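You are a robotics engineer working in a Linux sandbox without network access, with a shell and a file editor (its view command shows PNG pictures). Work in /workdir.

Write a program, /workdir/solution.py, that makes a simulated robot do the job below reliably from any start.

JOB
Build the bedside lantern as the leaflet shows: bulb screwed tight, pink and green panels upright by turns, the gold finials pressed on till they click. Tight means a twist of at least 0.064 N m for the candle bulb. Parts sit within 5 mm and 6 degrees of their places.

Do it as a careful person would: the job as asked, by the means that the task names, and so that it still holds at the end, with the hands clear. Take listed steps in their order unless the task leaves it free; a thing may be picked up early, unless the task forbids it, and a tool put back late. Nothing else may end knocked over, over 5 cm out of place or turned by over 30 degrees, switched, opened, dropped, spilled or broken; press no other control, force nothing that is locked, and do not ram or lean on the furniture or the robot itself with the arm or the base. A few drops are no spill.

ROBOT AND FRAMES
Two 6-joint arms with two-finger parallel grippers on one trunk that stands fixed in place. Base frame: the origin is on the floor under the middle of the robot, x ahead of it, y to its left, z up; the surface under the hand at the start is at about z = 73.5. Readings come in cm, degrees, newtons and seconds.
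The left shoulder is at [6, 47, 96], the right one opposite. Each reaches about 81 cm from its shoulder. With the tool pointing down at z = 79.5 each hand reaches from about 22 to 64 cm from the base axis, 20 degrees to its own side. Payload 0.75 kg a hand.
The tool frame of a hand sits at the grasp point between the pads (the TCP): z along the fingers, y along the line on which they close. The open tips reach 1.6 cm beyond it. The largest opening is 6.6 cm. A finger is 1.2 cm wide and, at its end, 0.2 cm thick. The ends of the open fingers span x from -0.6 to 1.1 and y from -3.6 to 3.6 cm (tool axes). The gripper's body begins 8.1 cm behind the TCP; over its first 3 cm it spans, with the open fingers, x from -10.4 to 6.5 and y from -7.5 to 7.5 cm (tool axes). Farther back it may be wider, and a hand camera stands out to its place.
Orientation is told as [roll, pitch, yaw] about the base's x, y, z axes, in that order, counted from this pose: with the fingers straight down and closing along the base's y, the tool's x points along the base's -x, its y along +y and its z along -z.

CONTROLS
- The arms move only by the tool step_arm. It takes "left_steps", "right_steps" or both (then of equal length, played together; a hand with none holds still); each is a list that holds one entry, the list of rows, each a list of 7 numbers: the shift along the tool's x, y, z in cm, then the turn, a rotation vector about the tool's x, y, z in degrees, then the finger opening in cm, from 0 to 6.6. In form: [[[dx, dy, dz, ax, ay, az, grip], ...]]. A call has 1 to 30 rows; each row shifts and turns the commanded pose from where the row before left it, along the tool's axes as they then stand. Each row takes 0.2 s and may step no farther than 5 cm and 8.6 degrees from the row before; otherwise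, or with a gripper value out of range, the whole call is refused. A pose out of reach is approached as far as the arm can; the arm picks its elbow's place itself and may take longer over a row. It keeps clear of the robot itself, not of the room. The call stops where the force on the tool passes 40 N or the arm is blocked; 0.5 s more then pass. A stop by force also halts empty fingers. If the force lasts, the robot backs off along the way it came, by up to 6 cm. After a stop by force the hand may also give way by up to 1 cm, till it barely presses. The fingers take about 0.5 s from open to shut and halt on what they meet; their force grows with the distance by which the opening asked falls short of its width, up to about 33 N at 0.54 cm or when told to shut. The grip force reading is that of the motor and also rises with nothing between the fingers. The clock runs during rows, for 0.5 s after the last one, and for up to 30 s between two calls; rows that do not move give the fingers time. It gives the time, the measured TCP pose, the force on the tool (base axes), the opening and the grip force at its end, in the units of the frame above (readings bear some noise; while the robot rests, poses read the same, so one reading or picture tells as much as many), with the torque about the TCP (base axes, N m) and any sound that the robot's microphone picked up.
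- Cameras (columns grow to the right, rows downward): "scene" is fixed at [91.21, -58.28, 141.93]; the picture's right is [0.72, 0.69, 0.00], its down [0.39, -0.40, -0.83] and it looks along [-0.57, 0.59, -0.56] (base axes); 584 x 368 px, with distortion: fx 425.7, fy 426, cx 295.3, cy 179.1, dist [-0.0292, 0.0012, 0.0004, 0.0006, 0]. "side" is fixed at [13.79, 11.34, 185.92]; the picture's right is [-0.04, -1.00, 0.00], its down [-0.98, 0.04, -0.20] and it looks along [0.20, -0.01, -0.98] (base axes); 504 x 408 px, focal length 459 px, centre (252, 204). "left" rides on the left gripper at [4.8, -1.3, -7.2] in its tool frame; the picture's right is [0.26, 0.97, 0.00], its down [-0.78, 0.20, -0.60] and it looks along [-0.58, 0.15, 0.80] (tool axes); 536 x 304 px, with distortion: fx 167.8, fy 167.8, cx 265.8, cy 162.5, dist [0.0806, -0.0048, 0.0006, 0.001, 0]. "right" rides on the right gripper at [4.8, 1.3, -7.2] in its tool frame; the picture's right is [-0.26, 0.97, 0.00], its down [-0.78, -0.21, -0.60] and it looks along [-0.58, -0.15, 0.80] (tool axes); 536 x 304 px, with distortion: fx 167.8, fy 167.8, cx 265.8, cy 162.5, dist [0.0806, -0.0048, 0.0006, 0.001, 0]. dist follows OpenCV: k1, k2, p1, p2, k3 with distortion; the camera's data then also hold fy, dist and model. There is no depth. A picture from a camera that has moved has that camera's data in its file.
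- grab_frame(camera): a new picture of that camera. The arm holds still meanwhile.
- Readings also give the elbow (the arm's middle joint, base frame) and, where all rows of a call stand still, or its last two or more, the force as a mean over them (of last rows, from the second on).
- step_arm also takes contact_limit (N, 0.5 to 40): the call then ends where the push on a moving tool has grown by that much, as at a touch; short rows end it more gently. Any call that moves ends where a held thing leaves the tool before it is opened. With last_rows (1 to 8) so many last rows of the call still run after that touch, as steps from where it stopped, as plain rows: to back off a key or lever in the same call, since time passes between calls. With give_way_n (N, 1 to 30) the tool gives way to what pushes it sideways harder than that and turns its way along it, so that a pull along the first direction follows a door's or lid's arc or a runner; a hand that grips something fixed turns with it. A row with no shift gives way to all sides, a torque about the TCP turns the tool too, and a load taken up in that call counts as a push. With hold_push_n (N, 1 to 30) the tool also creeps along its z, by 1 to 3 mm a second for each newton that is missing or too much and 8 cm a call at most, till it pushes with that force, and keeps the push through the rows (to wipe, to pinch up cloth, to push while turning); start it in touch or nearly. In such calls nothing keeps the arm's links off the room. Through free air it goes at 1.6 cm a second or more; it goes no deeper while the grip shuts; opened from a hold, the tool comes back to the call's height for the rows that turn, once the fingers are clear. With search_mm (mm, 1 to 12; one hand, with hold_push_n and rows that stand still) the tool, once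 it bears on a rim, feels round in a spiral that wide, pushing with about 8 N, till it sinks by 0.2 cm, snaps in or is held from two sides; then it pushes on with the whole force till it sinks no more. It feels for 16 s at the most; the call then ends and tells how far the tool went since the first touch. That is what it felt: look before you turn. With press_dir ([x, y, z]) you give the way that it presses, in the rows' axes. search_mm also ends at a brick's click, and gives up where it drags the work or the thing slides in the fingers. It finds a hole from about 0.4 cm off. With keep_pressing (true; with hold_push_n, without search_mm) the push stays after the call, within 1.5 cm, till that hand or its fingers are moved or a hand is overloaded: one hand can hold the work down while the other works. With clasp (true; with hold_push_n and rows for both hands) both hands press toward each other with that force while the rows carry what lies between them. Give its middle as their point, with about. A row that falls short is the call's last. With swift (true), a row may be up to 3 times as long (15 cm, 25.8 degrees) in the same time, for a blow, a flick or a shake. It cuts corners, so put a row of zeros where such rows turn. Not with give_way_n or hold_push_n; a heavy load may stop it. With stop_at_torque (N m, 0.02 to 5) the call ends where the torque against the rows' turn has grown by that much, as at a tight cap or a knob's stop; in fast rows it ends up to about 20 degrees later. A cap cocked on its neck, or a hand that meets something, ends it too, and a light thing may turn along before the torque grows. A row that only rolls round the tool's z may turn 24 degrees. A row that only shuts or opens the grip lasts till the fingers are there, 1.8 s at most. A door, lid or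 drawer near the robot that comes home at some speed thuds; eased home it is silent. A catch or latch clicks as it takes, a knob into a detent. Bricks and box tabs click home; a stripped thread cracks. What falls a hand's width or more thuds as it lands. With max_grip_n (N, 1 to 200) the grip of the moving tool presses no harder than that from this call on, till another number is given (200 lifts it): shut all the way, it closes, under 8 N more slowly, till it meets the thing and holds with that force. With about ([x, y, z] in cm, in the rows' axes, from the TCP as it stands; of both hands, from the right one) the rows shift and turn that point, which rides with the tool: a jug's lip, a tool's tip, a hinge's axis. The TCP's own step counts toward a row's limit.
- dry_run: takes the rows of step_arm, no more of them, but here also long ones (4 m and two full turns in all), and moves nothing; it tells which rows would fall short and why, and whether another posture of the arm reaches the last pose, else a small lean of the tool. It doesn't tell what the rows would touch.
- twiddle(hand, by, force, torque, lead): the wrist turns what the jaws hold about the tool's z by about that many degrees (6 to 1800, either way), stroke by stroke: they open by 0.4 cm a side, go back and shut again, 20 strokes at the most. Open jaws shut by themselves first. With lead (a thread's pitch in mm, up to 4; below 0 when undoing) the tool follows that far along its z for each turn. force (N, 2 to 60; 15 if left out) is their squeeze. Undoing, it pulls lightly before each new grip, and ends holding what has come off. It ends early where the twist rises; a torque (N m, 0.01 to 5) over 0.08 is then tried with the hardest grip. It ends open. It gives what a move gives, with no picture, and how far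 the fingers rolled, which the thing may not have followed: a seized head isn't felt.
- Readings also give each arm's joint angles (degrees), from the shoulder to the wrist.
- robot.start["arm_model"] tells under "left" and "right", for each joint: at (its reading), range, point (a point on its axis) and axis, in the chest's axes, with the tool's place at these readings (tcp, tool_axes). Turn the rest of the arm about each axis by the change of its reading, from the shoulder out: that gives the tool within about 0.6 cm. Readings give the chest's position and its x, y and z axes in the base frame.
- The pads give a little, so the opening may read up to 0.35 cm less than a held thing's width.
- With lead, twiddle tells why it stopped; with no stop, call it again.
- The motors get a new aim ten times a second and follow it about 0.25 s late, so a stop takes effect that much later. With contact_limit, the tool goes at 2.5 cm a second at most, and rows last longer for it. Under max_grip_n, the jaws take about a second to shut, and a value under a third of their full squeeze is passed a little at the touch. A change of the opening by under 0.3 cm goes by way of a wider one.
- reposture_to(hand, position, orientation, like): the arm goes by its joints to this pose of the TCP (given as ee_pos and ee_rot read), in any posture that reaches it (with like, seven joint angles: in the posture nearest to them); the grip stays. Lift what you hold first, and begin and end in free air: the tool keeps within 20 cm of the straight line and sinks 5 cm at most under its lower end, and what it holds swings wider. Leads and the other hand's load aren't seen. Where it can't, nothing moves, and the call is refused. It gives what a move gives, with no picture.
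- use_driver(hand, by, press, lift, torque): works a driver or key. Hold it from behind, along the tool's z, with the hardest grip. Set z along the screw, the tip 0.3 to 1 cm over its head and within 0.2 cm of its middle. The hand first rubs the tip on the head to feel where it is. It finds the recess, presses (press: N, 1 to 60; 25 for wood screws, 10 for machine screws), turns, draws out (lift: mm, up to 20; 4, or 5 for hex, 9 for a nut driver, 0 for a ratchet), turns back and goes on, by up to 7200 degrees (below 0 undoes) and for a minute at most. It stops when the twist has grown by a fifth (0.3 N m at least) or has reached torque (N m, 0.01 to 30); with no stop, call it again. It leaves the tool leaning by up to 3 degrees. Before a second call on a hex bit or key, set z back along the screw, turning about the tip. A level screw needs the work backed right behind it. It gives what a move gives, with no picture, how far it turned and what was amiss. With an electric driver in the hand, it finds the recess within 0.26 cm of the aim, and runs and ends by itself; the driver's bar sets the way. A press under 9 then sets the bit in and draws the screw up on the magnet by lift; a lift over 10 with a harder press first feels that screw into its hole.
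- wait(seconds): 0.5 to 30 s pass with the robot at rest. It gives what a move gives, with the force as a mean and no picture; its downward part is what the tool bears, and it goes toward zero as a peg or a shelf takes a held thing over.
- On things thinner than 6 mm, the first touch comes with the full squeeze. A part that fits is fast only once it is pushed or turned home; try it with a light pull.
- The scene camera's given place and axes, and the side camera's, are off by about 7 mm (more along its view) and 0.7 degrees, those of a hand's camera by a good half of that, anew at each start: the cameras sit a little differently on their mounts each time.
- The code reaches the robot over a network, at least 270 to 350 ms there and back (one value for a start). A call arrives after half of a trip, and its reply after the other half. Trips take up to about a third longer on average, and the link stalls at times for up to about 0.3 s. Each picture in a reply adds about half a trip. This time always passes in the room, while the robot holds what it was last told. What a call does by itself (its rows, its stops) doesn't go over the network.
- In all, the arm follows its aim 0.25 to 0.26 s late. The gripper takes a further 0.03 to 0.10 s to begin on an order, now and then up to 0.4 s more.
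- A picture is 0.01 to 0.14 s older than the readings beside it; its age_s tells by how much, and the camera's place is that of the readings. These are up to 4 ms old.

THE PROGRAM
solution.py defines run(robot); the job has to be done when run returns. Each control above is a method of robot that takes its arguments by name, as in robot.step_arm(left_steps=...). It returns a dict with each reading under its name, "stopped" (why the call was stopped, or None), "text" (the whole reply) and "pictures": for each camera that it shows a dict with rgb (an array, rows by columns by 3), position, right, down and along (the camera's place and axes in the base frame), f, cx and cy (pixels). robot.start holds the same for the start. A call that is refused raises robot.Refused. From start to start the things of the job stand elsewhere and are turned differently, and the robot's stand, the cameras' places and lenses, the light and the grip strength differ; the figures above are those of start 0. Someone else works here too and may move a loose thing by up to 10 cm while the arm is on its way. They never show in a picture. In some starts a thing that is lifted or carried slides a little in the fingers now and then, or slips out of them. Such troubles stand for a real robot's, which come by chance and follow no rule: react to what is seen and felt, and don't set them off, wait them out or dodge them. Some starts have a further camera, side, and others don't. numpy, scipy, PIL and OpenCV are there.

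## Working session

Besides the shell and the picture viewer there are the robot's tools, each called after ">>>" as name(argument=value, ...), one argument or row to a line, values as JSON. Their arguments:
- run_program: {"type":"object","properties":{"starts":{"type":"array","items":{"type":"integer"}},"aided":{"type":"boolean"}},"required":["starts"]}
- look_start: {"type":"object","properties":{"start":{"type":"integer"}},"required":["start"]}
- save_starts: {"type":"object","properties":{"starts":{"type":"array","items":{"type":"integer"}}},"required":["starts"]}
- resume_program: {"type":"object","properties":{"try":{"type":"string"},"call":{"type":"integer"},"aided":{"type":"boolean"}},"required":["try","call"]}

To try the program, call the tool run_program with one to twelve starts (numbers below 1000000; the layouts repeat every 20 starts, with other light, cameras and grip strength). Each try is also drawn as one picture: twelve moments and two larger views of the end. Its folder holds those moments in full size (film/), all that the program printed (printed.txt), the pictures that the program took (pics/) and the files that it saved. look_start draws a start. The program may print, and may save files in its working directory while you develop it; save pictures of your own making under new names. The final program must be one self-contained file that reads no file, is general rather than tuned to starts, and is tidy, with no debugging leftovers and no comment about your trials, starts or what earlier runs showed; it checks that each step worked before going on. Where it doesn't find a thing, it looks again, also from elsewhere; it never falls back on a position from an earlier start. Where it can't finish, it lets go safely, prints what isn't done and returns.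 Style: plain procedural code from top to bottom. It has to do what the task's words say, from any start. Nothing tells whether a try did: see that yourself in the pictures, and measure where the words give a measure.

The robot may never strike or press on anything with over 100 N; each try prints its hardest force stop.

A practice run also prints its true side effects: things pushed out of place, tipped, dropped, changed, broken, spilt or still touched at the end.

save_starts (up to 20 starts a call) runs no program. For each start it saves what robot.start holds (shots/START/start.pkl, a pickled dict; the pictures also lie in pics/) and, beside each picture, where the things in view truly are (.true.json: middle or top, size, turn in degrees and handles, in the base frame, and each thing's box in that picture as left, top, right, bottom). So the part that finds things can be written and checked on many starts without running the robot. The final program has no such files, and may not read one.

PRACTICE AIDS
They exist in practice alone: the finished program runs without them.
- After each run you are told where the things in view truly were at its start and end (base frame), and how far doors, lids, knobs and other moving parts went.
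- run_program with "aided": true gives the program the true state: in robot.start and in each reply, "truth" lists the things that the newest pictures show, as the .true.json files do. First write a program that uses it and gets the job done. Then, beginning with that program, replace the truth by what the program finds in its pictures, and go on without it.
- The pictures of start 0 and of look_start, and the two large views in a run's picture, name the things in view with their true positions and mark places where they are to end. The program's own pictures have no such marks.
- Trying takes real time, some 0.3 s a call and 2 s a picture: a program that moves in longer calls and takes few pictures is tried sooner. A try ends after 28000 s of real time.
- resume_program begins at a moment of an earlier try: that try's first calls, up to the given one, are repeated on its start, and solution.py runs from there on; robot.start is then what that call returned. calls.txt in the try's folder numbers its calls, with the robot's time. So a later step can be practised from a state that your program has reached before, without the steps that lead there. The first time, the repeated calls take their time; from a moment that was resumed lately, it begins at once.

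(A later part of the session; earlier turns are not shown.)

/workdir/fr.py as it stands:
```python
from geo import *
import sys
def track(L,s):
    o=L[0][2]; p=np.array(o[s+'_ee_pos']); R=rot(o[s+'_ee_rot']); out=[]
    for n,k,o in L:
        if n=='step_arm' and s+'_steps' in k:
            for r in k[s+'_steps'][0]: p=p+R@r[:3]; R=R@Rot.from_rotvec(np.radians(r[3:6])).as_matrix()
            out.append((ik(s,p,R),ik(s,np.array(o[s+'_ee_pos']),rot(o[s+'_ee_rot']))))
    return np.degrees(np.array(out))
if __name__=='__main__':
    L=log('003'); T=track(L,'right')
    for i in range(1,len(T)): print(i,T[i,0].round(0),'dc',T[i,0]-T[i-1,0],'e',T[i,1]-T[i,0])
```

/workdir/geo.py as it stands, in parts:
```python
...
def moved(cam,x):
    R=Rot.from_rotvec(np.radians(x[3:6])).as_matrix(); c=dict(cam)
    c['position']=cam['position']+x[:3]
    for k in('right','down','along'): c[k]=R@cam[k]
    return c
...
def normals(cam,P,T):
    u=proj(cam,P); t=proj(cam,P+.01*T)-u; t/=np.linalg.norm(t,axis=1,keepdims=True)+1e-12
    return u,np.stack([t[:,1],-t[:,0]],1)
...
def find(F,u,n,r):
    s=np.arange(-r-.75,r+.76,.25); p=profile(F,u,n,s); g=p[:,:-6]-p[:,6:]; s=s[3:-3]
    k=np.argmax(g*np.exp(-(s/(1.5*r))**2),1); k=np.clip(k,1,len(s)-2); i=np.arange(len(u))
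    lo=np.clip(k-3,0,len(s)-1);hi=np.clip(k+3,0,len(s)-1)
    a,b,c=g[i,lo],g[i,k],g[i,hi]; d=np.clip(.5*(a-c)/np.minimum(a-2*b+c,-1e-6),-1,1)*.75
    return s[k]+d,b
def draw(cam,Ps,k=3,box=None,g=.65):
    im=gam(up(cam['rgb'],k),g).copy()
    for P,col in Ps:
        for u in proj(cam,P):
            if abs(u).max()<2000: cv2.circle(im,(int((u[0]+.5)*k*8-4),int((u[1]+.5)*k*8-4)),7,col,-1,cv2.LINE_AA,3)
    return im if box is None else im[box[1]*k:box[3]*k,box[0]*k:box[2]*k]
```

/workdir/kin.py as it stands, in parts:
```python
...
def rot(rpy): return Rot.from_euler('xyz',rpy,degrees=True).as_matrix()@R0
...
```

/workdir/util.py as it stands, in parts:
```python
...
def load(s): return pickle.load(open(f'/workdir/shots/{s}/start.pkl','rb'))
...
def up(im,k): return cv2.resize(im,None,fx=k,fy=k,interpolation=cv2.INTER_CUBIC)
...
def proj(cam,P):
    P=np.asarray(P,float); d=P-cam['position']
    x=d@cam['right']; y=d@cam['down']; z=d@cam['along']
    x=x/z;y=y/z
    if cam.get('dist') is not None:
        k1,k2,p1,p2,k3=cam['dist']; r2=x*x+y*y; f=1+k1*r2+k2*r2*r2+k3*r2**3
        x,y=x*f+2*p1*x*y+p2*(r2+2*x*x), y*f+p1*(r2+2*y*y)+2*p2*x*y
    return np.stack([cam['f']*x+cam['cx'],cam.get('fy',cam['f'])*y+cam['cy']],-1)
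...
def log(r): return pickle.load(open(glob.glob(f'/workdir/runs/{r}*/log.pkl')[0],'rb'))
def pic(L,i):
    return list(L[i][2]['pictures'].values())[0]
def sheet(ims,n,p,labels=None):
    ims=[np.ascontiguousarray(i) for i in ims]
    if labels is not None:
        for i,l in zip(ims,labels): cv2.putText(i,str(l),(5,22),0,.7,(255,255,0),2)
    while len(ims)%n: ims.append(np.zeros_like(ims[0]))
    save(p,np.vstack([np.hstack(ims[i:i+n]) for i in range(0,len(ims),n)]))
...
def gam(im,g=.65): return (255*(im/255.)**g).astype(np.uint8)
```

>>> run_program(
  starts=[2,4],
)

```text
start 2: the program ran to its end; ended at 130 s after 93 calls; force stops 0; side effects: none; picture: runs/004_start2/film.png
truly, at the start (base frame, cm): lantern base middle [37.5, 5.0, 77.1], turned -90.0 degrees; lantern post middle [45.5, 20.0, 82.4], turned -90.0 degrees; plum blossom panel middle [45.0, 32.2, 81.2], turned -90.0 degrees; lantern post middle [42.5, 25.0, 82.4], turned -90.0 degrees; bamboo panel middle [37.0, 32.2, 81.2], turned -90.0 degrees; lantern post middle [38.7, 20.0, 82.4], turned -90.0 degrees; plum blossom panel middle [29.0, 32.2, 81.2], turned -90.0 degrees; lantern post middle [35.7, 25.0, 82.4], turned -90.0 degrees; bamboo panel middle [45.0, 40.7, 81.2], turned -90.0 degrees; lantern post middle [31.9, 20.0, 82.4], turned -90.0 degrees; plum blossom panel middle [37.0, 40.7, 81.2], turned -90.0 degrees; lantern post middle [28.9, 25.0, 82.4], turned -90.0 degrees; bamboo panel middle [29.0, 40.7, 81.2], turned -90.0 degrees; lantern crown middle [36.5, -17.5, 76.4], turned -90.0 degrees; gold finial middle [31.2, -29.5, 75.6], turned -52.0 degrees; gold finial middle [35.0, -30.5, 75.6], turned -90.0 degrees
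truly, at the end (base frame, cm): lantern base middle [37.5, 5.0, 77.1], turned -90.0 degrees; lantern post middle [45.5, 20.0, 82.4], turned -90.0 degrees; plum blossom panel middle [45.0, 32.2, 81.2], turned -90.0 degrees; lantern post middle [42.5, 25.0, 82.4], turned -90.0 degrees; bamboo panel middle [37.0, 32.2, 81.2], turned -90.0 degrees; lantern post middle [38.7, 20.0, 82.4], turned -90.0 degrees; plum blossom panel middle [29.0, 32.2, 81.2], turned -90.0 degrees; lantern post middle [35.7, 25.0, 82.4], turned -90.0 degrees; bamboo panel middle [45.0, 40.7, 81.2], turned -90.0 degrees; lantern post middle [31.9, 20.0, 82.4], turned -90.0 degrees; plum blossom panel middle [37.0, 40.7, 81.2], turned -90.0 degrees; lantern post middle [28.9, 25.0, 82.4], turned -90.0 degrees; bamboo panel middle [29.0, 40.7, 81.2], turned -90.0 degrees; lantern crown middle [36.5, -17.5, 76.4], turned -90.0 degrees; gold finial middle [31.2, -29.5, 75.6], turned -52.0 degrees; gold finial middle [35.0, -30.5, 75.6], turned -90.0 degrees
7 -0.09 -0.15] dp [ 0.01  0.35 -0.74] F [-5.3, 9.1, -1.7]
slow-1 t 77.2 q [54.5  35.34 61.27  1.17 86.41 54.65] e [ 0.09  1.98  0.17  0.27 -0.02 -0.05] dp [-0.21 -0.01 -1.85] F [6.2, -9.3, -1.0]
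again t 78.2 q [54.5  35.31 61.27  1.11 86.52 54.66] e [ 0.1   1.95  0.17  0.21  0.09 -0.05] dp [-0.22  0.03 -1.82] F [1.5, -4.3, -2.2]
dither t 83.1 q [54.5  34.52 61.59  1.02 86.44 54.68] e [ 0.09  1.16  0.49  0.12  0.   -0.02] dp [-0.23  0.11 -1.28] F [-2.8, 2.2, -1.9]
dither t 88.2 q [54.32 34.57 61.64  0.79 86.31 54.52] e [-0.09  1.21  0.54 -0.11 -0.12 -0.19] dp [-0.02  0.23 -1.35] F [-0.4, 0.3, -0.7]
5 5.03 0.1
pic 59 dt 1.8
4 4.01 0.0
pic 61 dt 1.5
3 3.0 0.1
pic 63 dt 2.0
2 2.02 0.0
pic 65 dt 1.3
1 0.98 0.0
pic 67 dt 1.3
0.5 0.44 0.0
pic 69 dt 2.1
0 0.01 25.6
pic 71 dt 1.3
6.6 6.62 0.1
pic 73 dt 1.4
repost t 106.2 q [54.   34.22 64.12  0.09 83.94 54.26] e [ 0.19  2.14 -0.03  0.09  0.17  0.46] dp [-0.23 -0.02 -1.88] F [8.1, -10.5, -0.1]
repost t 108.0 q [ 29.67  -0.19 103.28   0.09  78.47  29.64] e [ 0.13  1.41 -0.15  0.09  0.31  0.11] dp [-0.01 -0.12 -0.77] F [5.9, -3.5, 1.1]
repost t 109.4 q [ 16.5  -19.37 103.73  -0.01  97.    16.49] e [ 0.24  0.81  0.8  -0.01 -0.25  0.23] dp [ 0.02 -0.11 -0.77] F [0.6, 0.5, -2.3]
right cmd [33 -3 97] [0. 0. 0.] -> [32.93, -3.26, 97.31] [0.4, -0.1, -0.2] F [-5.9, -8.7, -3.0] op 6.6 t 112.7 None [] dt 3.6
right cmd [33. -3. 97.] [0. 0. 0.] -> [32.95, -3.17, 97.35] [0.3, -0.1, -0.2] F [-5.7, -8.6, -2.1] op 5.0 t 114.3 None [] dt 2.4
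pic 79 dt 1.3
right cmd [33. -3. 97.] [0. 0. 0.] -> [32.97, -3.16, 97.37] [0.2, 0.0, -0.2] F [-6.1, -8.8, -3.6] op 3.99 t 116.5 None [] dt 1.7
pic 81 dt 1.4
right cmd [33. -3. 97.] [0. 0. 0.] -> [32.98, -3.13, 97.39] [0.2, 0.0, -0.2] F [-6.5, -8.4, -3.0] op 3.0 t 118.4 None [] dt 1.3
pic 83 dt 1.4
right cmd [33. -3. 97.] [0. 0. 0.] -> [33.04, -3.06, 97.26] [0.4, -0.2, -0.2] F [3.2, 6.0, 2.6] op 1.96 t 120.5 None [] dt 1.7
pic 85 dt 2.0
right cmd [33. -3. 97.] [0. 0. 0.] -> [33.03, -3.08, 97.24] [0.4, -0.1, -0.2] F [-0.8, -1.6, -0.2] op 1.01 t 122.7 None [] dt 1.8
pic 87 dt 1.3
right cmd [33. -3. 97.] [0. 0. 0.] -> [32.98, -3.19, 97.23] [0.0, 0.1, -0.2] F [-5.7, -7.9, -2.5] op 0.58 t 125.0 None [] dt 2.1
pic 89 dt 1.3
right cmd [33. -3. 97.] [0. 0. 0.] -> [33.0, -3.16, 97.24] [0.1, 0.0, -0.2] F [-0.7, -2.2, 0.7] op 0.02 t 126.9 None [] dt 1.4
pic 91 dt 1.4
right cmd [33. -3. 97.] [0. 0. 0.] -> [33.01, -3.15, 97.24] [0.1, 0.0, -0.2] F [-5.1, -8.1, -2.2] op 6.61 t 129.2 None [] dt 2.3
pic 93 dt 1.3

start 4: the program ran to its end; ended at 125 s after 93 calls; force stops 0; side effects: none; picture: runs/004_start4/film.png
truly, at the start (base frame, cm): lantern base middle [37.5, 0.0, 77.1], turned -90.0 degrees; lantern post middle [45.5, 15.0, 82.4], turned -90.0 degrees; plum blossom panel middle [45.0, 27.2, 81.2], turned -90.0 degrees; lantern post middle [42.5, 20.0, 82.4], turned -90.0 degrees; bamboo panel middle [37.0, 27.2, 81.2], turned -90.0 degrees; lantern post middle [38.7, 15.0, 82.4], turned -90.0 degrees; plum blossom panel middle [29.0, 27.2, 81.2], turned -90.0 degrees; lantern post middle [35.7, 20.0, 82.4], turned -90.0 degrees; bamboo panel middle [45.0, 35.7, 81.2], turned -90.0 degrees; lantern post middle [31.9, 15.0, 82.4], turned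 -90.0 degrees; plum blossom panel middle [37.0, 35.7, 81.2], turned -90.0 degrees; lantern post middle [28.9, 20.0, 82.4], turned -90.0 degrees; bamboo panel middle [29.0, 35.7, 81.2], turned -90.0 degrees; lantern crown middle [36.5, -22.5, 76.4], turned -90.0 degrees; gold finial middle [29.5, -35.5, 75.6], turned -90.0 degrees; gold finial middle [35.0, -35.5, 75.6], turned -90.0 degrees
truly, at the end (base frame, cm): lantern base middle [37.5, 0.0, 77.1], turned -90.0 degrees; lantern post middle [45.5, 15.0, 82.4], turned -90.0 degrees; plum blossom panel middle [45.0, 27.2, 81.2], turned -90.0 degrees; lantern post middle [42.5, 20.0, 82.4], turned -90.0 degrees; bamboo panel middle [37.0, 27.2, 81.2], turned -90.0 degrees; lantern post middle [38.7, 15.0, 82.4], turned -90.0 degrees; plum blossom panel middle [29.0, 27.2, 81.2], turned -90.0 degrees; lantern post middle [35.7, 20.0, 82.4], turned -90.0 degrees; bamboo panel middle [45.0, 35.7, 81.2], turned -90.0 degrees; lantern post middle [31.9, 15.0, 82.4], turned -90.0 degrees; plum blossom panel middle [37.0, 35.7, 81.2], turned -90.0 degrees; lantern post middle [28.9, 20.0, 82.4], turned -90.0 degrees; bamboo panel middle [29.0, 35.7, 81.2], turned -90.0 degrees; lantern crown middle [36.5, -22.5, 76.4], turned -90.0 degrees; gold finial middle [29.5, -35.5, 75.6], turned -90.0 degrees; gold finial middle [35.0, -35.5, 75.6], turned -90.0 degrees
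1  0.1   1.23 -0.29 -0.4  -0.04] dp [-0.1   0.35 -0.72] F [-6.6, 10.3, -1.7]
slow-1 t 74.5 q [54.54 35.38 61.16  1.1  86.43 54.9 ] e [ 0.14  2.01  0.05  0.2  -0.    0.2 ] dp [-0.2  -0.05 -1.82] F [8.4, -11.0, 0.5]
again t 75.5 q [54.52 35.37 61.15  0.96 86.47 54.89] e [0.11 2.   0.05 0.06 0.03 0.19] dp [-0.15 -0.   -1.81] F [6.2, -9.7, -0.4]
dither t 80.3 q [54.48 34.43 61.43  0.84 86.79 55.08] e [ 0.08  1.06  0.33 -0.06  0.36  0.38] dp [-0.2   0.2  -1.11] F [-2.2, 2.5, -2.2]
dither t 85.1 q [54.23 34.57 61.71  0.86 86.29 54.42] e [-0.18  1.21  0.61 -0.04 -0.14 -0.29] dp [ 0.01  0.28 -1.39] F [-2.8, 4.5, -2.5]
5 5.02 0.0
pic 59 dt 1.3
4 4.02 0.1
pic 61 dt 1.4
3 3.0 0.2
pic 63 dt 2.1
2 2.0 0.0
pic 65 dt 1.5
1 0.98 0.0
pic 67 dt 1.5
0.5 0.59 0.1
pic 69 dt 2.1
0 0.0 25.1
pic 71 dt 1.4
6.6 6.62 0.0
pic 73 dt 1.3
repost t 102.6 q [54.   34.29 63.85 -0.13 84.24 53.89] e [ 0.19  2.2  -0.29 -0.13  0.47  0.09] dp [-0.17  0.02 -1.8 ] F [7.4, -11.1, -0.1]
repost t 104.3 q [ 29.62  -0.22 103.33  -0.05  78.42  29.73] e [ 0.08  1.37 -0.1  -0.05  0.26  0.19] dp [ 0.02 -0.05 -0.77] F [6.3, -4.2, 1.1]
repost t 105.7 q [ 16.27 -19.26 103.82   0.04  97.    16.27] e [ 0.01  0.92  0.89  0.04 -0.25  0.01] dp [ 0.04 -0.03 -0.86] F [-0.2, 0.1, -3.6]
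right cmd [33 -3 97] [0. 0. 0.] -> [32.91, -3.07, 97.09] [0.2, 0.0, 0.2] F [-6.0, -8.3, -3.0] op 6.6 t 108.9 None [] dt 3.3
right cmd [33. -3. 97.] [0. 0. 0.] -> [32.99, -3.02, 97.14] [0.1, -0.1, 0.1] F [-4.3, -9.0, -2.6] op 4.99 t 110.5 None [] dt 2.6
pic 79 dt 1.5
right cmd [33. -3. 97.] [0. 0. 0.] -> [33.03, -3.03, 97.14] [0.1, -0.3, 0.1] F [-1.6, -4.1, -0.7] op 4.03 t 112.5 None [] dt 1.5
pic 81 dt 1.4
right cmd [33. -3. 97.] [0. 0. 0.] -> [32.95, -2.97, 97.16] [0.3, 0.1, 0.1] F [-3.3, -5.6, -1.7] op 3.0 t 114.5 None [] dt 1.7
pic 83 dt 1.4
right cmd [33. -3. 97.] [0. 0. 0.] -> [32.99, -2.98, 97.16] [0.2, -0.1, 0.1] F [-3.5, -4.6, -0.6] op 2.0 t 116.4 None [] dt 2.0
pic 85 dt 1.2
right cmd [33. -3. 97.] [0. 0. 0.] -> [33.02, -3.0, 97.13] [0.1, -0.2, 0.1] F [-2.1, -3.5, -0.3] op 1.0 t 118.4 None [] dt 1.6
pic 87 dt 1.2
right cmd [33. -3. 97.] [0. 0. 0.] -> [33.0, -3.01, 97.12] [0.1, -0.1, 0.2] F [-4.3, -7.2, -1.9] op 0.42 t 120.7 None [] dt 1.8
pic 89 dt 1.4
right cmd [33. -3. 97.] [0. 0. 0.] -> [33.03, -2.92, 97.08] [0.3, -0.2, 0.2] F [3.1, 4.3, 1.7] op 0.0 t 122.7 None [] dt 1.5
pic 91 dt 1.9
right cmd [33. -3. 97.] [0. 0. 0.] -> [33.02, -2.91, 97.04] [0.3, -0.2, 0.2] F [2.2, 1.9, 2.7] op 6.6 t 124.9 None [] dt 1.8
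pic 93 dt 1.4
```

```bash
cd /workdir; ls runs; ls -l --time-style=full-iso runs/*start2/printed.txt runs/*start4/printed.txt; grep -v "^pic" runs/*start2/printed.txt | cut -c1-165 | sed -n 19,100p | sed 's/ q \[[^]]*\]//'
```

```text
002_start3
003_start13
004_start2
004_start4
-rw-r--r-- 1 agent agent 9953 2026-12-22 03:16:49.797543354 +0000 runs/004_start2/printed.txt
-rw-r--r-- 1 agent agent 9903 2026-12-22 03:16:39.285542970 +0000 runs/004_start4/printed.txt
chest position: [0.01, 0.0, 96.0]
chest axes: [[1.0, 0.0, 0.0], [0.0, 1.0, 0.0], [0.0, 0.0, 1.0]]
repost t 4.9 e [-0.06  0.26  1.09  0.13 -0.01 -0.28] dp [-0.25  0.35 -0.79] F [-5.2, 8.8, -1.0]
wait t 8.7 e [-0.04  0.27  1.03  0.03 -0.16 -0.15] dp [-0.19  0.3  -0.77] F [-3.8, 7.4, -1.2]
zero t 9.7 e [-0.04  0.3   0.96  0.03 -0.12 -0.15] dp [-0.18  0.29 -0.76] F [-4.8, 7.4, -1.4]
st1 t 10.8 e [-0.14  0.14  1.12 -0.12 -0.28 -0.2 ] dp [-0.07  0.38 -0.71] F [-5.0, 6.6, -0.9]
st1 t 11.8 e [-0.22  0.15  1.11 -0.19 -0.36 -0.34] dp [ 0.03  0.41 -0.71] F [-5.9, 8.7, -1.8]
st1 t 12.9 e [-0.16  0.25  0.89 -0.2  -0.05 -0.24] dp [-0.03  0.4  -0.68] F [-6.1, 8.8, -1.3]
st1 t 14.0 e [-0.09  0.41  0.68 -0.33 -0.02 -0.23] dp [ 0.    0.33 -0.71] F [-6.1, 9.3, -2.0]
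st1 t 15.0 e [-0.04  0.18  0.96 -0.33 -0.25 -0.24] dp [-0.05  0.33 -0.66] F [-4.7, 7.6, -1.2]
st1 t 16.0 e [-0.13  0.2   0.98 -0.07 -0.14 -0.31] dp [-0.09  0.36 -0.68] F [-5.1, 6.5, -1.5]
st1 t 17.1 e [-0.12  0.06  1.29 -0.28 -0.38 -0.35] dp [-0.06  0.43 -0.72] F [-5.0, 9.4, -2.0]
st1 t 18.1 e [-0.22  0.57  0.45 -0.25  0.27  0.08] dp [ 0.06  0.39 -0.74] F [-6.0, 8.0, -1.3]
wait t 23.0 e [-0.19  0.57  0.43 -0.2   0.21  0.01] dp [ 0.04  0.34 -0.73] F [-3.1, 5.2, 0.1]
st-1 t 24.1 e [-0.07  0.84  0.29 -0.04 -0.13 -0.02] dp [ 0.01  0.12 -0.9 ] F [3.6, -3.5, 1.9]
st-1 t 25.2 e [0.06 1.09 0.06 0.05 0.08 0.16] dp [-0.1   0.02 -1.  ] F [1.0, -0.2, 0.4]
st-1 t 26.2 e [ 0.15  1.25  0.46  0.22 -0.18  0.29] dp [-0.26 -0.01 -1.34] F [6.4, -7.3, 1.9]
st-1 t 27.5 e [ 0.04  1.49  0.49 -0.12 -0.15  0.17] dp [-0.1   0.14 -1.57] F [6.8, -8.6, 0.7]
st-1 t 28.5 e [ 0.14  1.71  0.36  0.04 -0.09  0.32] dp [-0.2   0.04 -1.71] F [5.6, -7.4, -1.4]
st-1 t 29.6 e [0.19 1.94 0.11 0.18 0.08 0.42] dp [-0.25 -0.05 -1.78] F [5.2, -7.2, -0.6]
st-1 t 30.6 e [ 0.23  1.84  0.55  0.12 -0.37  0.03] dp [-0.27 -0.04 -1.92] F [8.6, -11.1, 0.9]
st-1 t 31.6 e [ 0.1   2.07  0.26  0.27 -0.15 -0.04] dp [-0.2  -0.04 -1.97] F [4.3, -6.7, -0.9]
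st-1 t 32.6 e [ 0.04  2.18 -0.01  0.39  0.02 -0.05] dp [-0.16 -0.07 -1.92] F [8.1, -11.0, 0.5]
st-1 t 33.6 e [ 0.13  2.03  0.06 -0.07  0.04  0.05] dp [-0.11 -0.   -1.83] F [8.8, -11.2, 0.1]
st-1 t 34.7 e [0.22 2.06 0.03 0.02 0.29 0.2 ] dp [-0.24 -0.01 -1.83] F [8.5, -11.0, 1.2]
st-1 t 35.7 e [ 0.11  2.23 -0.13  0.23  0.34  0.23] dp [-0.19 -0.03 -1.9 ] F [4.3, -7.3, -0.9]
wait t 40.5 e [ 0.11  2.11 -0.12  0.15  0.39  0.24] dp [-0.18 -0.   -1.8 ] F [5.8, -7.8, 0.0]
st1 t 41.6 e [ 0.    1.84  0.14 -0.    0.26  0.09] dp [-0.1   0.13 -1.69] F [5.6, -8.1, -0.4]
st1 t 42.7 e [-0.12  1.52  0.47 -0.09  0.02 -0.09] dp [-0.01  0.25 -1.58] F [4.6, -5.6, -0.1]
st1 t 43.7 e [-0.15  1.28  0.64  0.06  0.03 -0.1 ] dp [-0.08  0.29 -1.46] F [-2.9, 4.1, -4.1]
st1 t 44.7 e [-0.23  1.03  0.83 -0.09 -0.06 -0.24] dp [ 0.    0.4  -1.34] F [-3.1, 4.5, -2.2]
st1 t 45.8 e [-0.15  0.75  0.91 -0.19 -0.24 -0.2 ] dp [-0.01  0.35 -1.14] F [-4.1, 5.7, -3.2]
st1 t 46.8 e [-0.24  0.47  0.95  0.08 -0.2  -0.28] dp [-0.03  0.36 -0.91] F [-5.5, 8.1, -2.8]
st1 t 47.9 e [-0.27  0.27  1.01 -0.01 -0.3  -0.47] dp [ 0.02  0.39 -0.77] F [-4.7, 6.8, -1.2]
st1 t 48.9 e [-0.14  0.26  0.9  -0.13 -0.19 -0.29] dp [-0.04  0.33 -0.69] F [-5.9, 8.5, -1.7]
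st1 t 50.0 e [-0.2   0.41  0.72 -0.2   0.11 -0.21] dp [ 0.01  0.41 -0.73] F [-5.7, 7.1, -1.5]
st1 t 51.1 e [-0.11  0.34  0.86 -0.35 -0.11 -0.18] dp [ 0.    0.38 -0.74] F [-5.2, 7.2, -1.4]
wait t 55.9 e [-0.02  0.38  0.78 -0.29 -0.15 -0.18] dp [-0.06  0.28 -0.74] F [-4.5, 5.3, -0.1]
fast1 t 56.9 e [-0.01  0.29  0.77 -0.26  0.15 -0.34] dp [-0.12  0.36 -0.65] F [-6.1, 9.5, -1.4]
again t 58.1 e [-0.01  0.41  0.65 -0.26  0.15 -0.33] dp [-0.1   0.32 -0.7 ] F [-6.3, 8.5, -1.2]
fast-1 t 59.1 e [ 0.15  2.36 -0.42  0.07  0.65  0.11] dp [-0.2   0.01 -1.88] F [8.1, -10.4, 0.9]
again t 60.2 e [ 0.16  2.22 -0.22 -0.09  0.47  0.14] dp [-0.17  0.05 -1.86] F [7.9, -10.2, 0.6]
fast1 t 61.2 e [-0.06  0.16  1.12 -0.09 -0.32 -0.29] dp [-0.12  0.32 -0.72] F [-6.3, 9.4, -1.1]
again t 62.2 e [-0.06  0.29  0.88 -0.   -0.15 -0.3 ] dp [-0.12  0.28 -0.71] F [-6.3, 9.0, -2.4]
fast-1 t 63.3 e [-0.02  2.31 -0.27  0.32  0.37  0.03] dp [-0.13  0.01 -1.91] F [7.6, -11.2, 0.6]
again t 64.4 e [-0.02  2.18 -0.19  0.16  0.3   0.04] dp [-0.08  0.05 -1.84] F [9.0, -11.2, 0.4]
slow1 t 66.9 e [-0.22  0.14  1.09 -0.16 -0.34 -0.15] dp [ 0.03  0.4  -0.69] F [-7.4, 8.9, -1.9]
again t 68.0 e [-0.19  0.17  1.04 -0.16 -0.31 -0.22] dp [ 0.02  0.38 -0.69] F [-4.9, 7.8, -0.8]
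slow-1 t 70.3 e [ 0.15  2.37 -0.39  0.21  0.59  0.11] dp [-0.24 -0.03 -1.9 ] F [8.6, -11.5, 1.5]
again t 71.4 e [ 0.17  2.28 -0.25  0.13  0.49  0.13] dp [-0.24 -0.01 -1.89] F [6.9, -11.1, 0.9]
slow1 t 73.8 e [-0.13  0.34  0.84 -0.27 -0.12 -0.16] dp [ 0.01  0.37 -0.74] F [-7.3, 9.0, -1.6]
again t 74.8 e [-0.12  0.38  0.77 -0.27 -0.09 -0.15] dp [ 0.01  0.35 -0.74] F [-5.3, 9.1, -1.7]
slow-1 t 77.2 e [ 0.09  1.98  0.17  0.27 -0.02 -0.05] dp [-0.21 -0.01 -1.85] F [6.2, -9.3, -1.0]
again t 78.2 e [ 0.1   1.95  0.17  0.21  0.09 -0.05] dp [-0.22  0.03 -1.82] F [1.5, -4.3, -2.2]
dither t 83.1 e [ 0.09  1.16  0.49  0.12  0.   -0.02] dp [-0.23  0.11 -1.28] F [-2.8, 2.2, -1.9]
dither t 88.2 e [-0.09  1.21  0.54 -0.11 -0.12 -0.19] dp [-0.02  0.23 -1.35] F [-0.4, 0.3, -0.7]
5 5.03 0.1
4 4.01 0.0
3 3.0 0.1
2 2.02 0.0
1 0.98 0.0
0.5 0.44 0.0
0 0.01 25.6
6.6 6.62 0.1
repost t 106.2 e [ 0.19  2.14 -0.03  0.09  0.17  0.46] dp [-0.23 -0.02 -1.88] F [8.1, -10.5, -0.1]
repost t 108.0 e [ 0.13  1.41 -0.15  0.09  0.31  0.11] dp [-0.01 -0.12 -0.77] F [5.9, -3.5, 1.1]
repost t 109.4 e [ 0.24  0.81  0.8  -0.01 -0.25  0.23] dp [ 0.02 -0.11 -0.77] F [0.6, 0.5, -2.3]
right cmd [33 -3 97] [0. 0. 0.] -> [32.93, -3.26, 97.31] [0.4, -0.1, -0.2] F [-5.9, -8.7, -3.0] op 6.6 t 112.7 None [] dt 3.6
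right cmd [33. -3. 97.] [0. 0. 0.] -> [32.95, -3.17, 97.35] [0.3, -0.1, -0.2] F [-5.7, -8.6, -2.1] op 5.0 t 114.3 None [] dt 2.4
right cmd [33. -3. 97.] [0. 0. 0.] -> [32.97, -3.16, 97.37] [0.2, 0.0, -0.2] F [-6.1, -8.8, -3.6] op 3.99 t 116.5 None [] dt 1.7
right cmd [33. -3. 97.] [0. 0. 0.] -> [32.98, -3.13, 97.39] [0.2, 0.0, -0.2] F [-6.5, -8.4, -3.0] op 3.0 t 118.4 None [] dt 1.3
right cmd [33. -3. 97.] [0. 0. 0.] -> [33.04, -3.06, 97.26] [0.4, -0.2, -0.2] F [3.2, 6.0, 2.6] op 1.96 t 120.5 None [] dt 1.7
right cmd [33. -3. 97.] [0. 0. 0.] -> [33.03, -3.08, 97.24] [0.4, -0.1, -0.2] F [-0.8, -1.6, -0.2] op 1.01 t 122.7 None [] dt 1.8
right cmd [33. -3. 97.] [0. 0. 0.] -> [32.98, -3.19, 97.23] [0.0, 0.1, -0.2] F [-5.7, -7.9, -2.5] op 0.58 t 125.0 None [] dt 2.1
right cmd [33. -3. 97.] [0. 0. 0.] -> [33.0, -3.16, 97.24] [0.1, 0.0, -0.2] F [-0.7, -2.2, 0.7] op 0.02 t 126.9 None [] dt 1.4
right cmd [33. -3. 97.] [0. 0. 0.] -> [33.01, -3.15, 97.24] [0.1, 0.0, -0.2] F [-5.1, -8.1, -2.2] op 6.61 t 129.2 None [] dt 2.3
```

```bash
cd /workdir
python3 -c "
from util import *
ims=[];lab=[]
for r in ('004_start2','004_start4'):
  L=log(r)
  for i in (73,65,71,93,85,91):
    ims.append(gam(up(pic(L,i)['rgb'][90:230,160:380],3),.5)); lab.append((i,L[i-1][2][('left' if i<75 else 'right')+'_opening']))
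sheet(ims,3,'v/a.png',lab)
"
```

```text
(no output)
```

View /workdir/v/a.png

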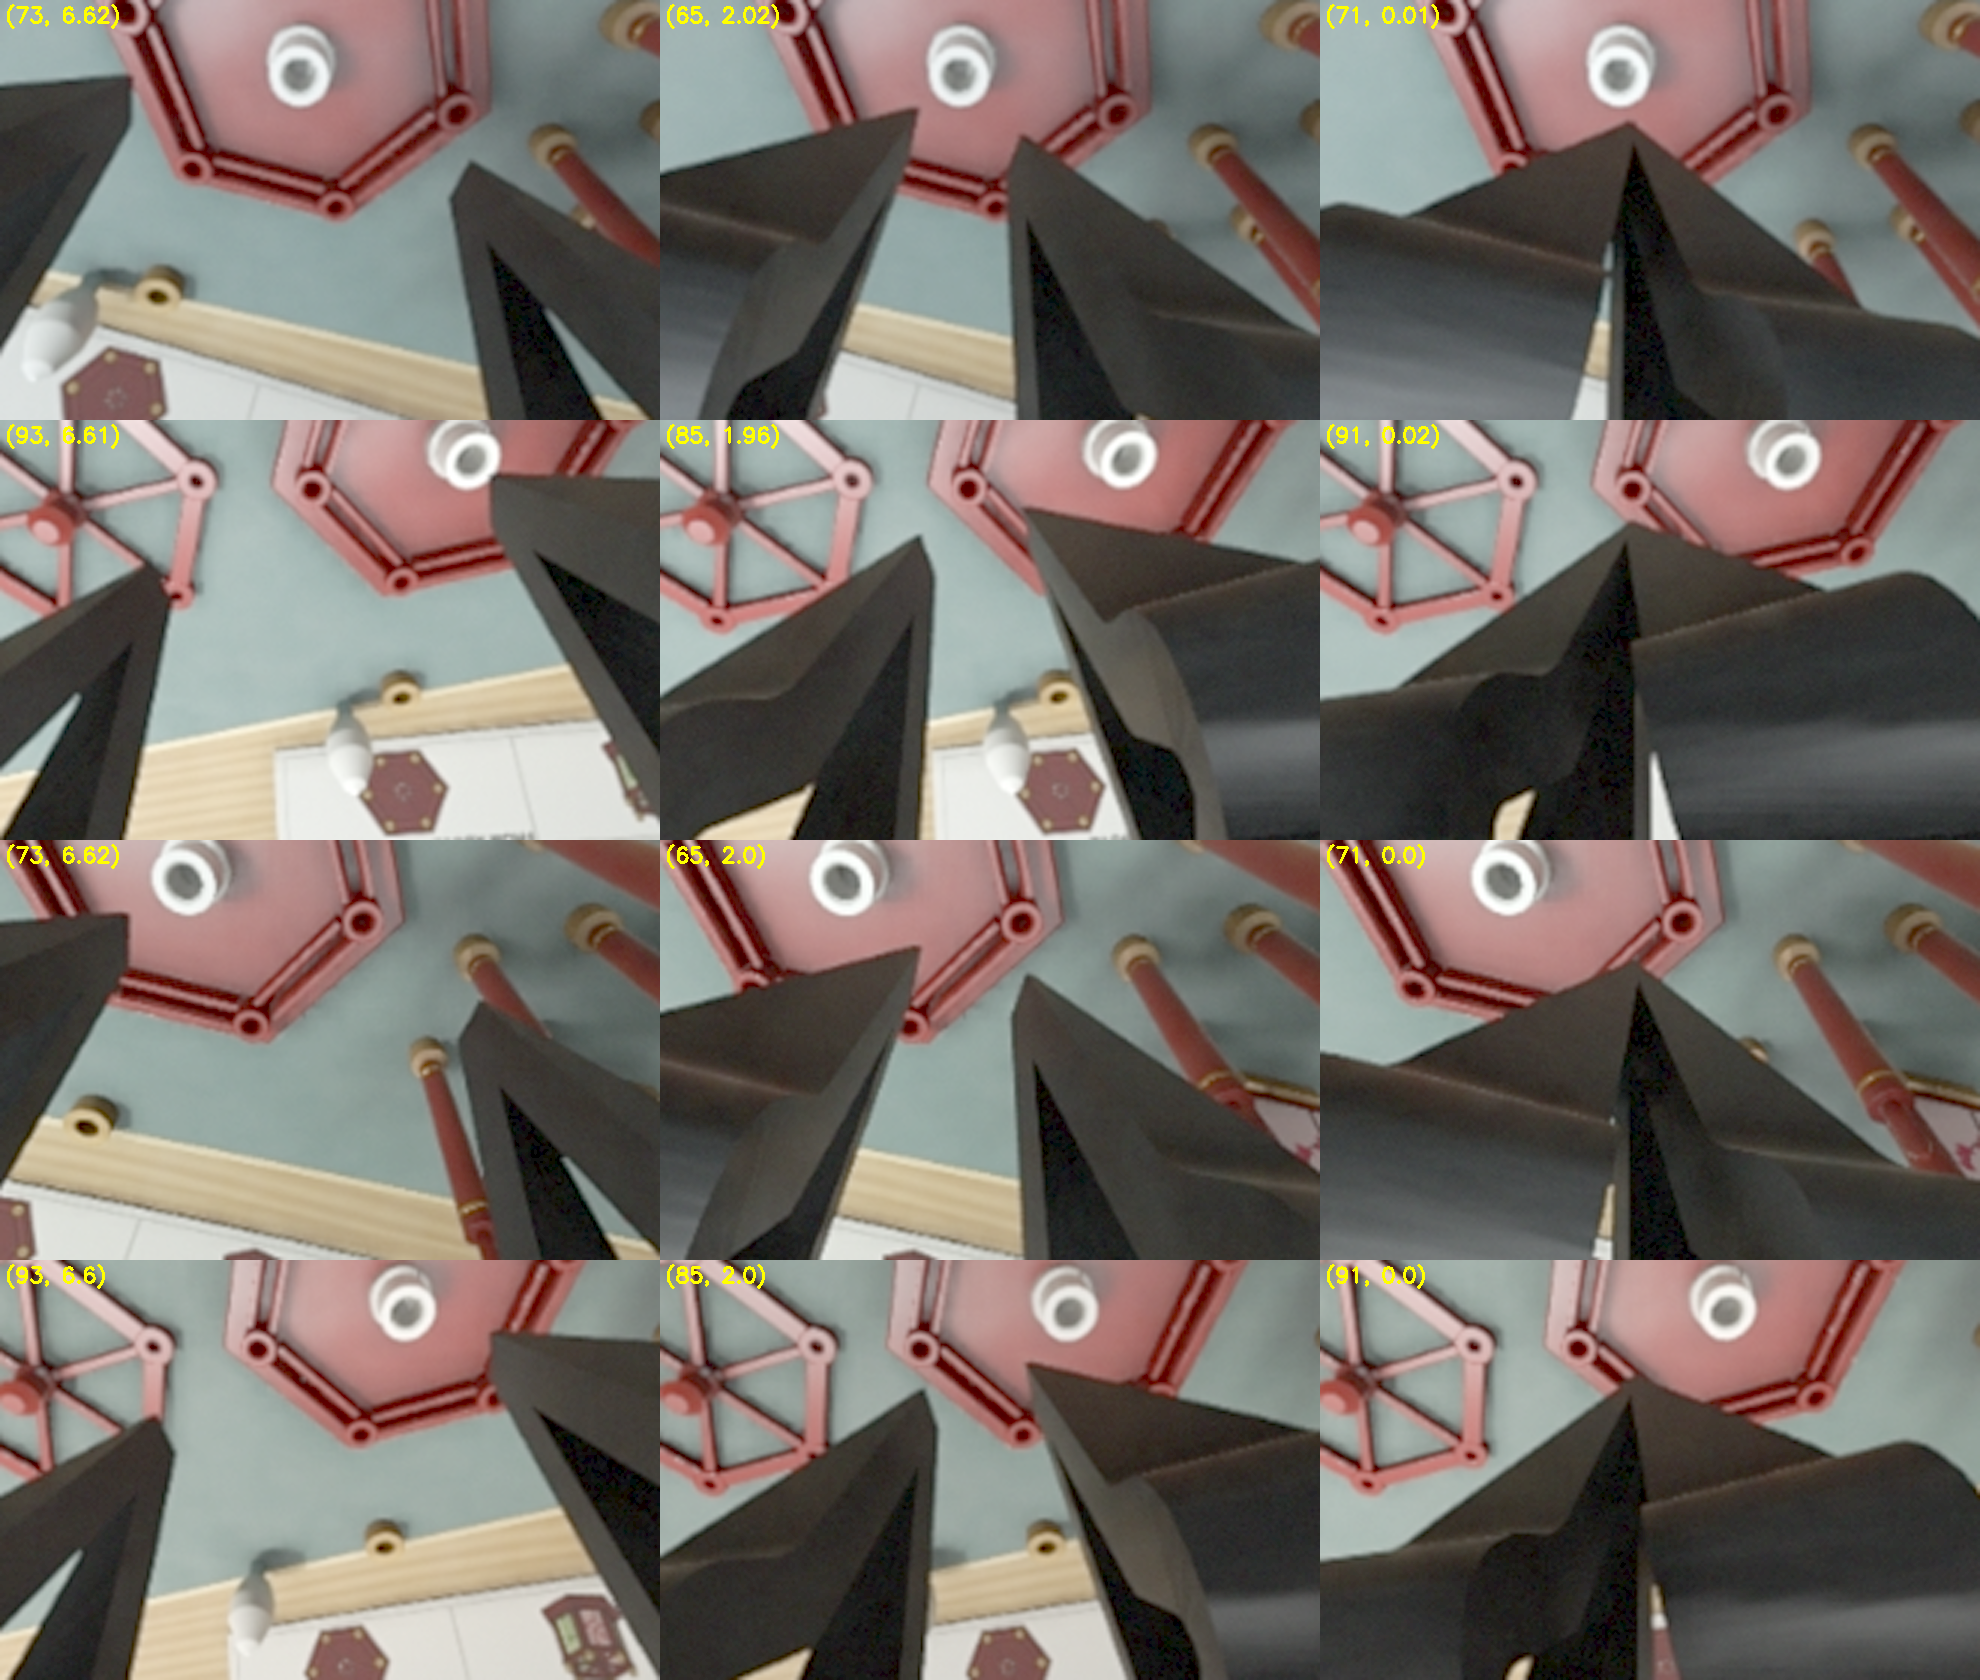

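```bash
cd /workdir; cat > fg.py <<'E'
from geo import *
def toolcam(cam,o,s):
    R=rot(o[s+'_ee_rot']); c=dict(cam); c['position']=R.T@(cam['position']-o[s+'_ee_pos'])
    for k in('right','down','along'): c[k]=R.T@cam[k]
    return c
def apex(im,x0,x1):
    m=cv2.GaussianBlur(im.astype(np.float32),(0,0),.7).max(2)<50
    m=cv2.morphologyEx(m.astype(np.uint8),cv2.MORPH_OPEN,np.ones((3,3)))
    n,lab=cv2.connectedComponents(m); keep=np.isin(lab,[l for l in np.unique(lab[-30:]) if l>0])
    ys,xs=np.nonzero(keep[:200,x0:x1]); return xs+x0,ys
if __name__=='__main__':
  for s in range(20):
    d=load(s); out=[]
    for h in('left','right'):
        c=toolcam(d['pictures'][h],d,h); im=c['rgb']
        xs,ys=apex(im,150,265); k=np.argmax(xs-ys); a=(xs[k],ys[k])
        xs,ys=apex(im,265,380); k=np.argmax(-xs-ys); b=(xs[k],ys[k])
        out+=[c['position'],c['along'],np.array(a+b)]
    print(s,*out)
E
python3 fg.py
```

```text
0 [ 4.94 -1.25 -7.23] [-0.57  0.15  0.8 ] [202 125 309 151] [ 4.86  1.19 -7.17] [-0.58 -0.15  0.8 ] [199 147 315  29]
1 [ 4.94 -1.34 -7.19] [-0.58  0.15  0.8 ] [200 119 320 148] [ 4.81  1.22 -7.16] [-0.58 -0.15  0.8 ] [205 139 323 108]
2 [ 4.9  -1.27 -7.24] [-0.58  0.15  0.8 ] [203 115 314 141] [ 4.81  1.22 -7.16] [-0.58 -0.16  0.8 ] [211 138 325 108]
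3 [ 4.74 -1.25 -7.25] [-0.58  0.15  0.8 ] [212  91 316 144] [ 4.83  1.34 -7.18] [-0.58 -0.15  0.8 ] [195 145 318 114]
4 [ 4.95 -1.31 -7.22] [-0.58  0.15  0.8 ] [206 106 318 143] [ 4.89  1.2  -7.18] [-0.58 -0.15  0.8 ] [211 142 325 114]
5 [ 4.93 -1.35 -7.25] [-0.58  0.15  0.8 ] [203 112 324 146] [ 4.8   1.2  -7.17] [-0.58 -0.15  0.8 ] [212 147 332 112]
6 [ 4.84 -1.21 -7.22] [-0.58  0.15  0.8 ] [205 118 304 135] [ 4.81  1.26 -7.1 ] [-0.58 -0.15  0.8 ] [215 148 319 123]
7 [ 4.89 -1.32 -7.2 ] [-0.58  0.15  0.8 ] [215 114 324 142] [ 4.82  1.25 -7.2 ] [-0.58 -0.15  0.8 ] [210 152 315 125]
8 [ 4.74 -1.22 -7.22] [-0.58  0.15  0.8 ] [222  98 317 144] [ 4.87  1.36 -7.17] [-0.58 -0.15  0.8 ] [219 145 316 115]
9 [ 4.83 -1.2  -7.22] [-0.58  0.15  0.8 ] [217  92 307 113] [ 4.89  1.29 -7.2 ] [-0.58 -0.15  0.8 ] [213 146 323 118]
10 [ 4.72 -1.27 -7.24] [-0.58  0.15  0.8 ] [245 116 333 148] [ 4.82  1.38 -7.16] [-0.58 -0.15  0.8 ] [217 143 322 116]
11 [ 4.88 -1.21 -7.25] [-0.58  0.15  0.8 ] [207 113 325 144] [ 4.89  1.27 -7.19] [-0.58 -0.15  0.8 ] [209 146 318 118]
12 [ 4.75 -1.3  -7.23] [-0.58  0.15  0.8 ] [205 114 317 142] [ 4.8   1.32 -7.18] [-0.58 -0.15  0.8 ] [208 144 321 115]
13 [ 4.83 -1.2  -7.24] [-0.58  0.15  0.8 ] [210 123 325 152] [ 4.88  1.24 -7.18] [-0.58 -0.15  0.8 ] [210 150 326 121]
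14 [ 4.85 -1.39 -7.23] [-0.58  0.15  0.8 ] [207 114 317 141] [ 4.79  1.26 -7.22] [-0.58 -0.15  0.8 ] [203 137 294  89]
15 [ 4.71 -1.3  -7.21] [-0.58  0.15  0.8 ] [209 119 316 150] [ 4.81  1.4  -7.16] [-0.58 -0.15  0.8 ] [203 145 327 113]
16 [ 4.65 -1.15 -7.  ] [-0.58  0.15  0.8 ] [175  72 284 138] [ 4.76  1.25 -6.95] [-0.58 -0.15  0.8 ] [212 144 352  22]
17 [ 4.85 -1.19 -7.2 ] [-0.58  0.15  0.8 ] [211 103 326 135] [ 4.93  1.34 -7.16] [-0.58 -0.15  0.8 ] [202 147 377  28]
18 [ 4.88 -1.36 -7.2 ] [-0.58  0.15  0.8 ] [207  90 325 142] [ 4.96  1.29 -7.03] [-0.58 -0.15  0.8 ] [209 135 319 106]
19 [ 4.84 -1.14 -7.23] [-0.58  0.15  0.8 ] [220 112 330 142] [ 4.93  1.3  -7.18] [-0.58 -0.15  0.8 ] [213 147 323 119]
```

```bash
cd /workdir; cat > fg2.py <<'E'
from fg import *
def nominal(h,cam):
    g=-1 if h=='left' else 1
    c=dict(cam); c['position']=np.array([4.8,1.3*g,-7.2]); 
    Rm=np.array([[-.2588*g,.9659,0],[-.7743,-.2075*g,-.5979],[-.5775,-.1547*g,.8016]]); u,_,vt=np.linalg.svd(Rm); Rm=u@vt
    c['right'],c['down'],c['along']=Rm; return c
def corners(v):
    return np.array([[v[0],v[1],v[2]],[v[3],v[4],v[5]],[v[6],v[7],-2.],[v[8],v[9],-2.]])
def lines(v,op):
    A,B,C,D=corners(v); P=[];T=[];S=[]
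    for sg in(-1,1):
        f=lambda p:np.array([p[0],sg*(p[1]+op/2),p[2]])
        for a,b,n,t0,t1 in((C,A,14,.15,.93),(A,B,3,.2,.8),(B,D,14,.07,1)):
            a,b=f(a),f(b); t=np.linspace(t0,t1,n); P.append(a+t[:,None]*(b-a)); T.append(np.tile((b-a)/np.linalg.norm(b-a),(n,1))*-sg)
    return np.vstack(P),np.vstack(T)
if __name__=='__main__':
    L=log('004_start2'); c=nominal('left',pic(L,73))
    print(np.mean([[toolcam(load(s)['pictures']['right'],load(s),'right')[k] for k in('right','down','along')] for s in range(20)],0).round(4).tolist())
    obs=[(6.62,-1,0,(203,115)),(6.62,-1,1,(203,129)),(6.62,1,0,(317,144)),(6.62,1,1,(310,157)),(2.02,-1,0,(245,126)),(2.02,1,0,(281,135)),(2.02,1,1,(276,150))]
    onl=[(6.62,-1,0,(160,118)),(6.62,-1,1,(160,196)),(6.62,1,0,(380,180)),(6.62,1,1,(327,230)),(2.02,-1,0,(160,148)),(2.02,-1,1,(210,230)),(2.02,1,0,(380,201)),(2.02,1,1,(279,230))]
    def F(v):
        K=corners(v); cc=moved(c,np.r_[0,v[10],0,0,0,0]); f=lambda p,sg,op:proj(cc,np.array([p[0],sg*(p[1]+op/2),p[2]])); r=[]
        for op,sg,k,u in obs: r+=list(f(K[k],sg,op)-u)
        for op,sg,k,u in onl:
            a,b=f(K[k],sg,op),f(K[k+2],sg,op); t=(b-a)/np.linalg.norm(b-a); r.append((u-a)@[t[1],-t[0]])
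        return np.r_[r,v[1]*50,v[4]*50]
    v=least_squares(F,[.9,.1,1.5,-.3,0,1.5,1.5,2.2,-1.2,0,0]).x[:10]; print(corners(v))
    groups=[]
    for s in range(20):
        d=load(s)
        for h in('left','right'): groups.append([(nominal(h,d['pictures'][h]),d[h+'_opening'])])
    for s in(2,4):
        L=log(f'004_start{s}')
        for j,(h,ids) in enumerate((('left',(59,61,63,65,73)),('right',(79,81,83,85,93)))): groups[2*s+j]+=[(nominal(h,pic(L,i)),L[i-1][2][h+'_opening']) for i in ids]
    X=np.zeros((40,6)); pr=np.array([1/.3]*3+[1/.4]*3)
    def meas(c,op,x,v,r):
        cc=moved(c,x); P,T=lines(v,op); u,n=normals(cc,P,T); s,b=find(-np.sqrt(c['rgb'].mean(2)+5),u,n,r); ok=(b>.5)&(u[:,1]<300); return ok,(u+s[:,None]*n)[ok],n[ok]
    def res(c,op,x,v,m): return ((proj(moved(c,x),lines(v,op)[0][m[0]])-m[1])*m[2]).sum(1)
    for r in (18,12,8,5,3,2,2):
        M=[[meas(c,op,x,v,r) for c,op in g] for g,x in zip(groups,X)]
        def G(j,x,v): return np.concatenate([res(c,op,x,v,m) for (c,op),m in zip(groups[j],M[j])]+[x*pr*.5])
        if r>4:
            for j in range(40): X[j]=least_squares(lambda x:G(j,x,v),X[j],loss='soft_l1',f_scale=1).x
        else:
            for it in range(3):
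                H=np.zeros((250,250));b=np.zeros(250);allr=[]
                for j in range(40):
                    z=np.r_[v,X[j]]; f=lambda z:G(j,z[10:],z[:10]); r0=f(z); J=np.stack([(f(z+1e-4*e)-r0)/1e-4 for e in np.eye(16)],1); w=1/(1+(r0/.5)**2); w[-6:]=1
                    ix=np.r_[0:10,10+6*j:16+6*j]; H[np.ix_(ix,ix)]+=J.T@(J*w[:,None]); b[ix]-=J.T@(w*r0); allr.append(r0[:-6])
                d=np.linalg.solve(H+1e-3*np.eye(250),b); v=v+d[:10]; X+=d[10:].reshape(40,6)
            print(r,np.median(abs(np.concatenate(allr))),corners(v).round(3).tolist())
    print(X.mean(0),X.std(0)); print(X[0::2].mean(0),X[1::2].mean(0)); print(X[26],X[27],X[4],X[8])
    sheet([draw(moved(c,X[j]),[(lines(v,op)[0],(0,255,0))],2,(100,80,440,304)) for j in(0,13,33,4) for c,op in groups[j][:1]]+[draw(moved(c,X[5]),[(lines(v,op)[0],(0,255,0))],2,(100,80,440,304)) for c,op in groups[5][3:5]],3,'v/a.png')
E
python3 fg2.py
```

```text
[[-0.2563, 0.9666, -0.0003], [-0.7753, -0.2058, -0.5971], [-0.5772, -0.1528, 0.8022]]
[[ 0.64  0.    1.52]
 [-0.28  0.    1.52]
 [ 1.44  1.5  -2.  ]
 [-1.32  0.34 -2.  ]]
3 0.10136156250036388 [[0.679, 0.057, 1.837], [-0.254, 0.001, 1.66], [1.441, 1.788, -2.0], [-1.561, 0.369, -2.0]]
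2 0.09394004502905814 [[0.682, 0.059, 1.837], [-0.261, 0.002, 1.668], [1.441, 1.783, -2.0], [-1.591, 0.374, -2.0]]
2 0.09310210986283672 [[0.682, 0.06, 1.835], [-0.262, 0.002, 1.667], [1.441, 1.781, -2.0], [-1.591, 0.373, -2.0]]
[-0.    0.09  0.   -0.07  0.    0.03] [0.33 0.23 0.49 0.17 0.16 0.21]
[ 0.    0.08  0.03 -0.1   0.01  0.03] [-0.    0.1  -0.03 -0.04 -0.01  0.04]
[ 0.16 -0.14  0.48  0.13  0.11  0.1 ] [ 0.17 -0.01  0.45  0.07 -0.04  0.15] [ 0.16  0.29 -0.04 -0.12 -0.21 -0.27] [-0.02  0.25  0.25 -0.24 -0.25 -0.1 ]
```

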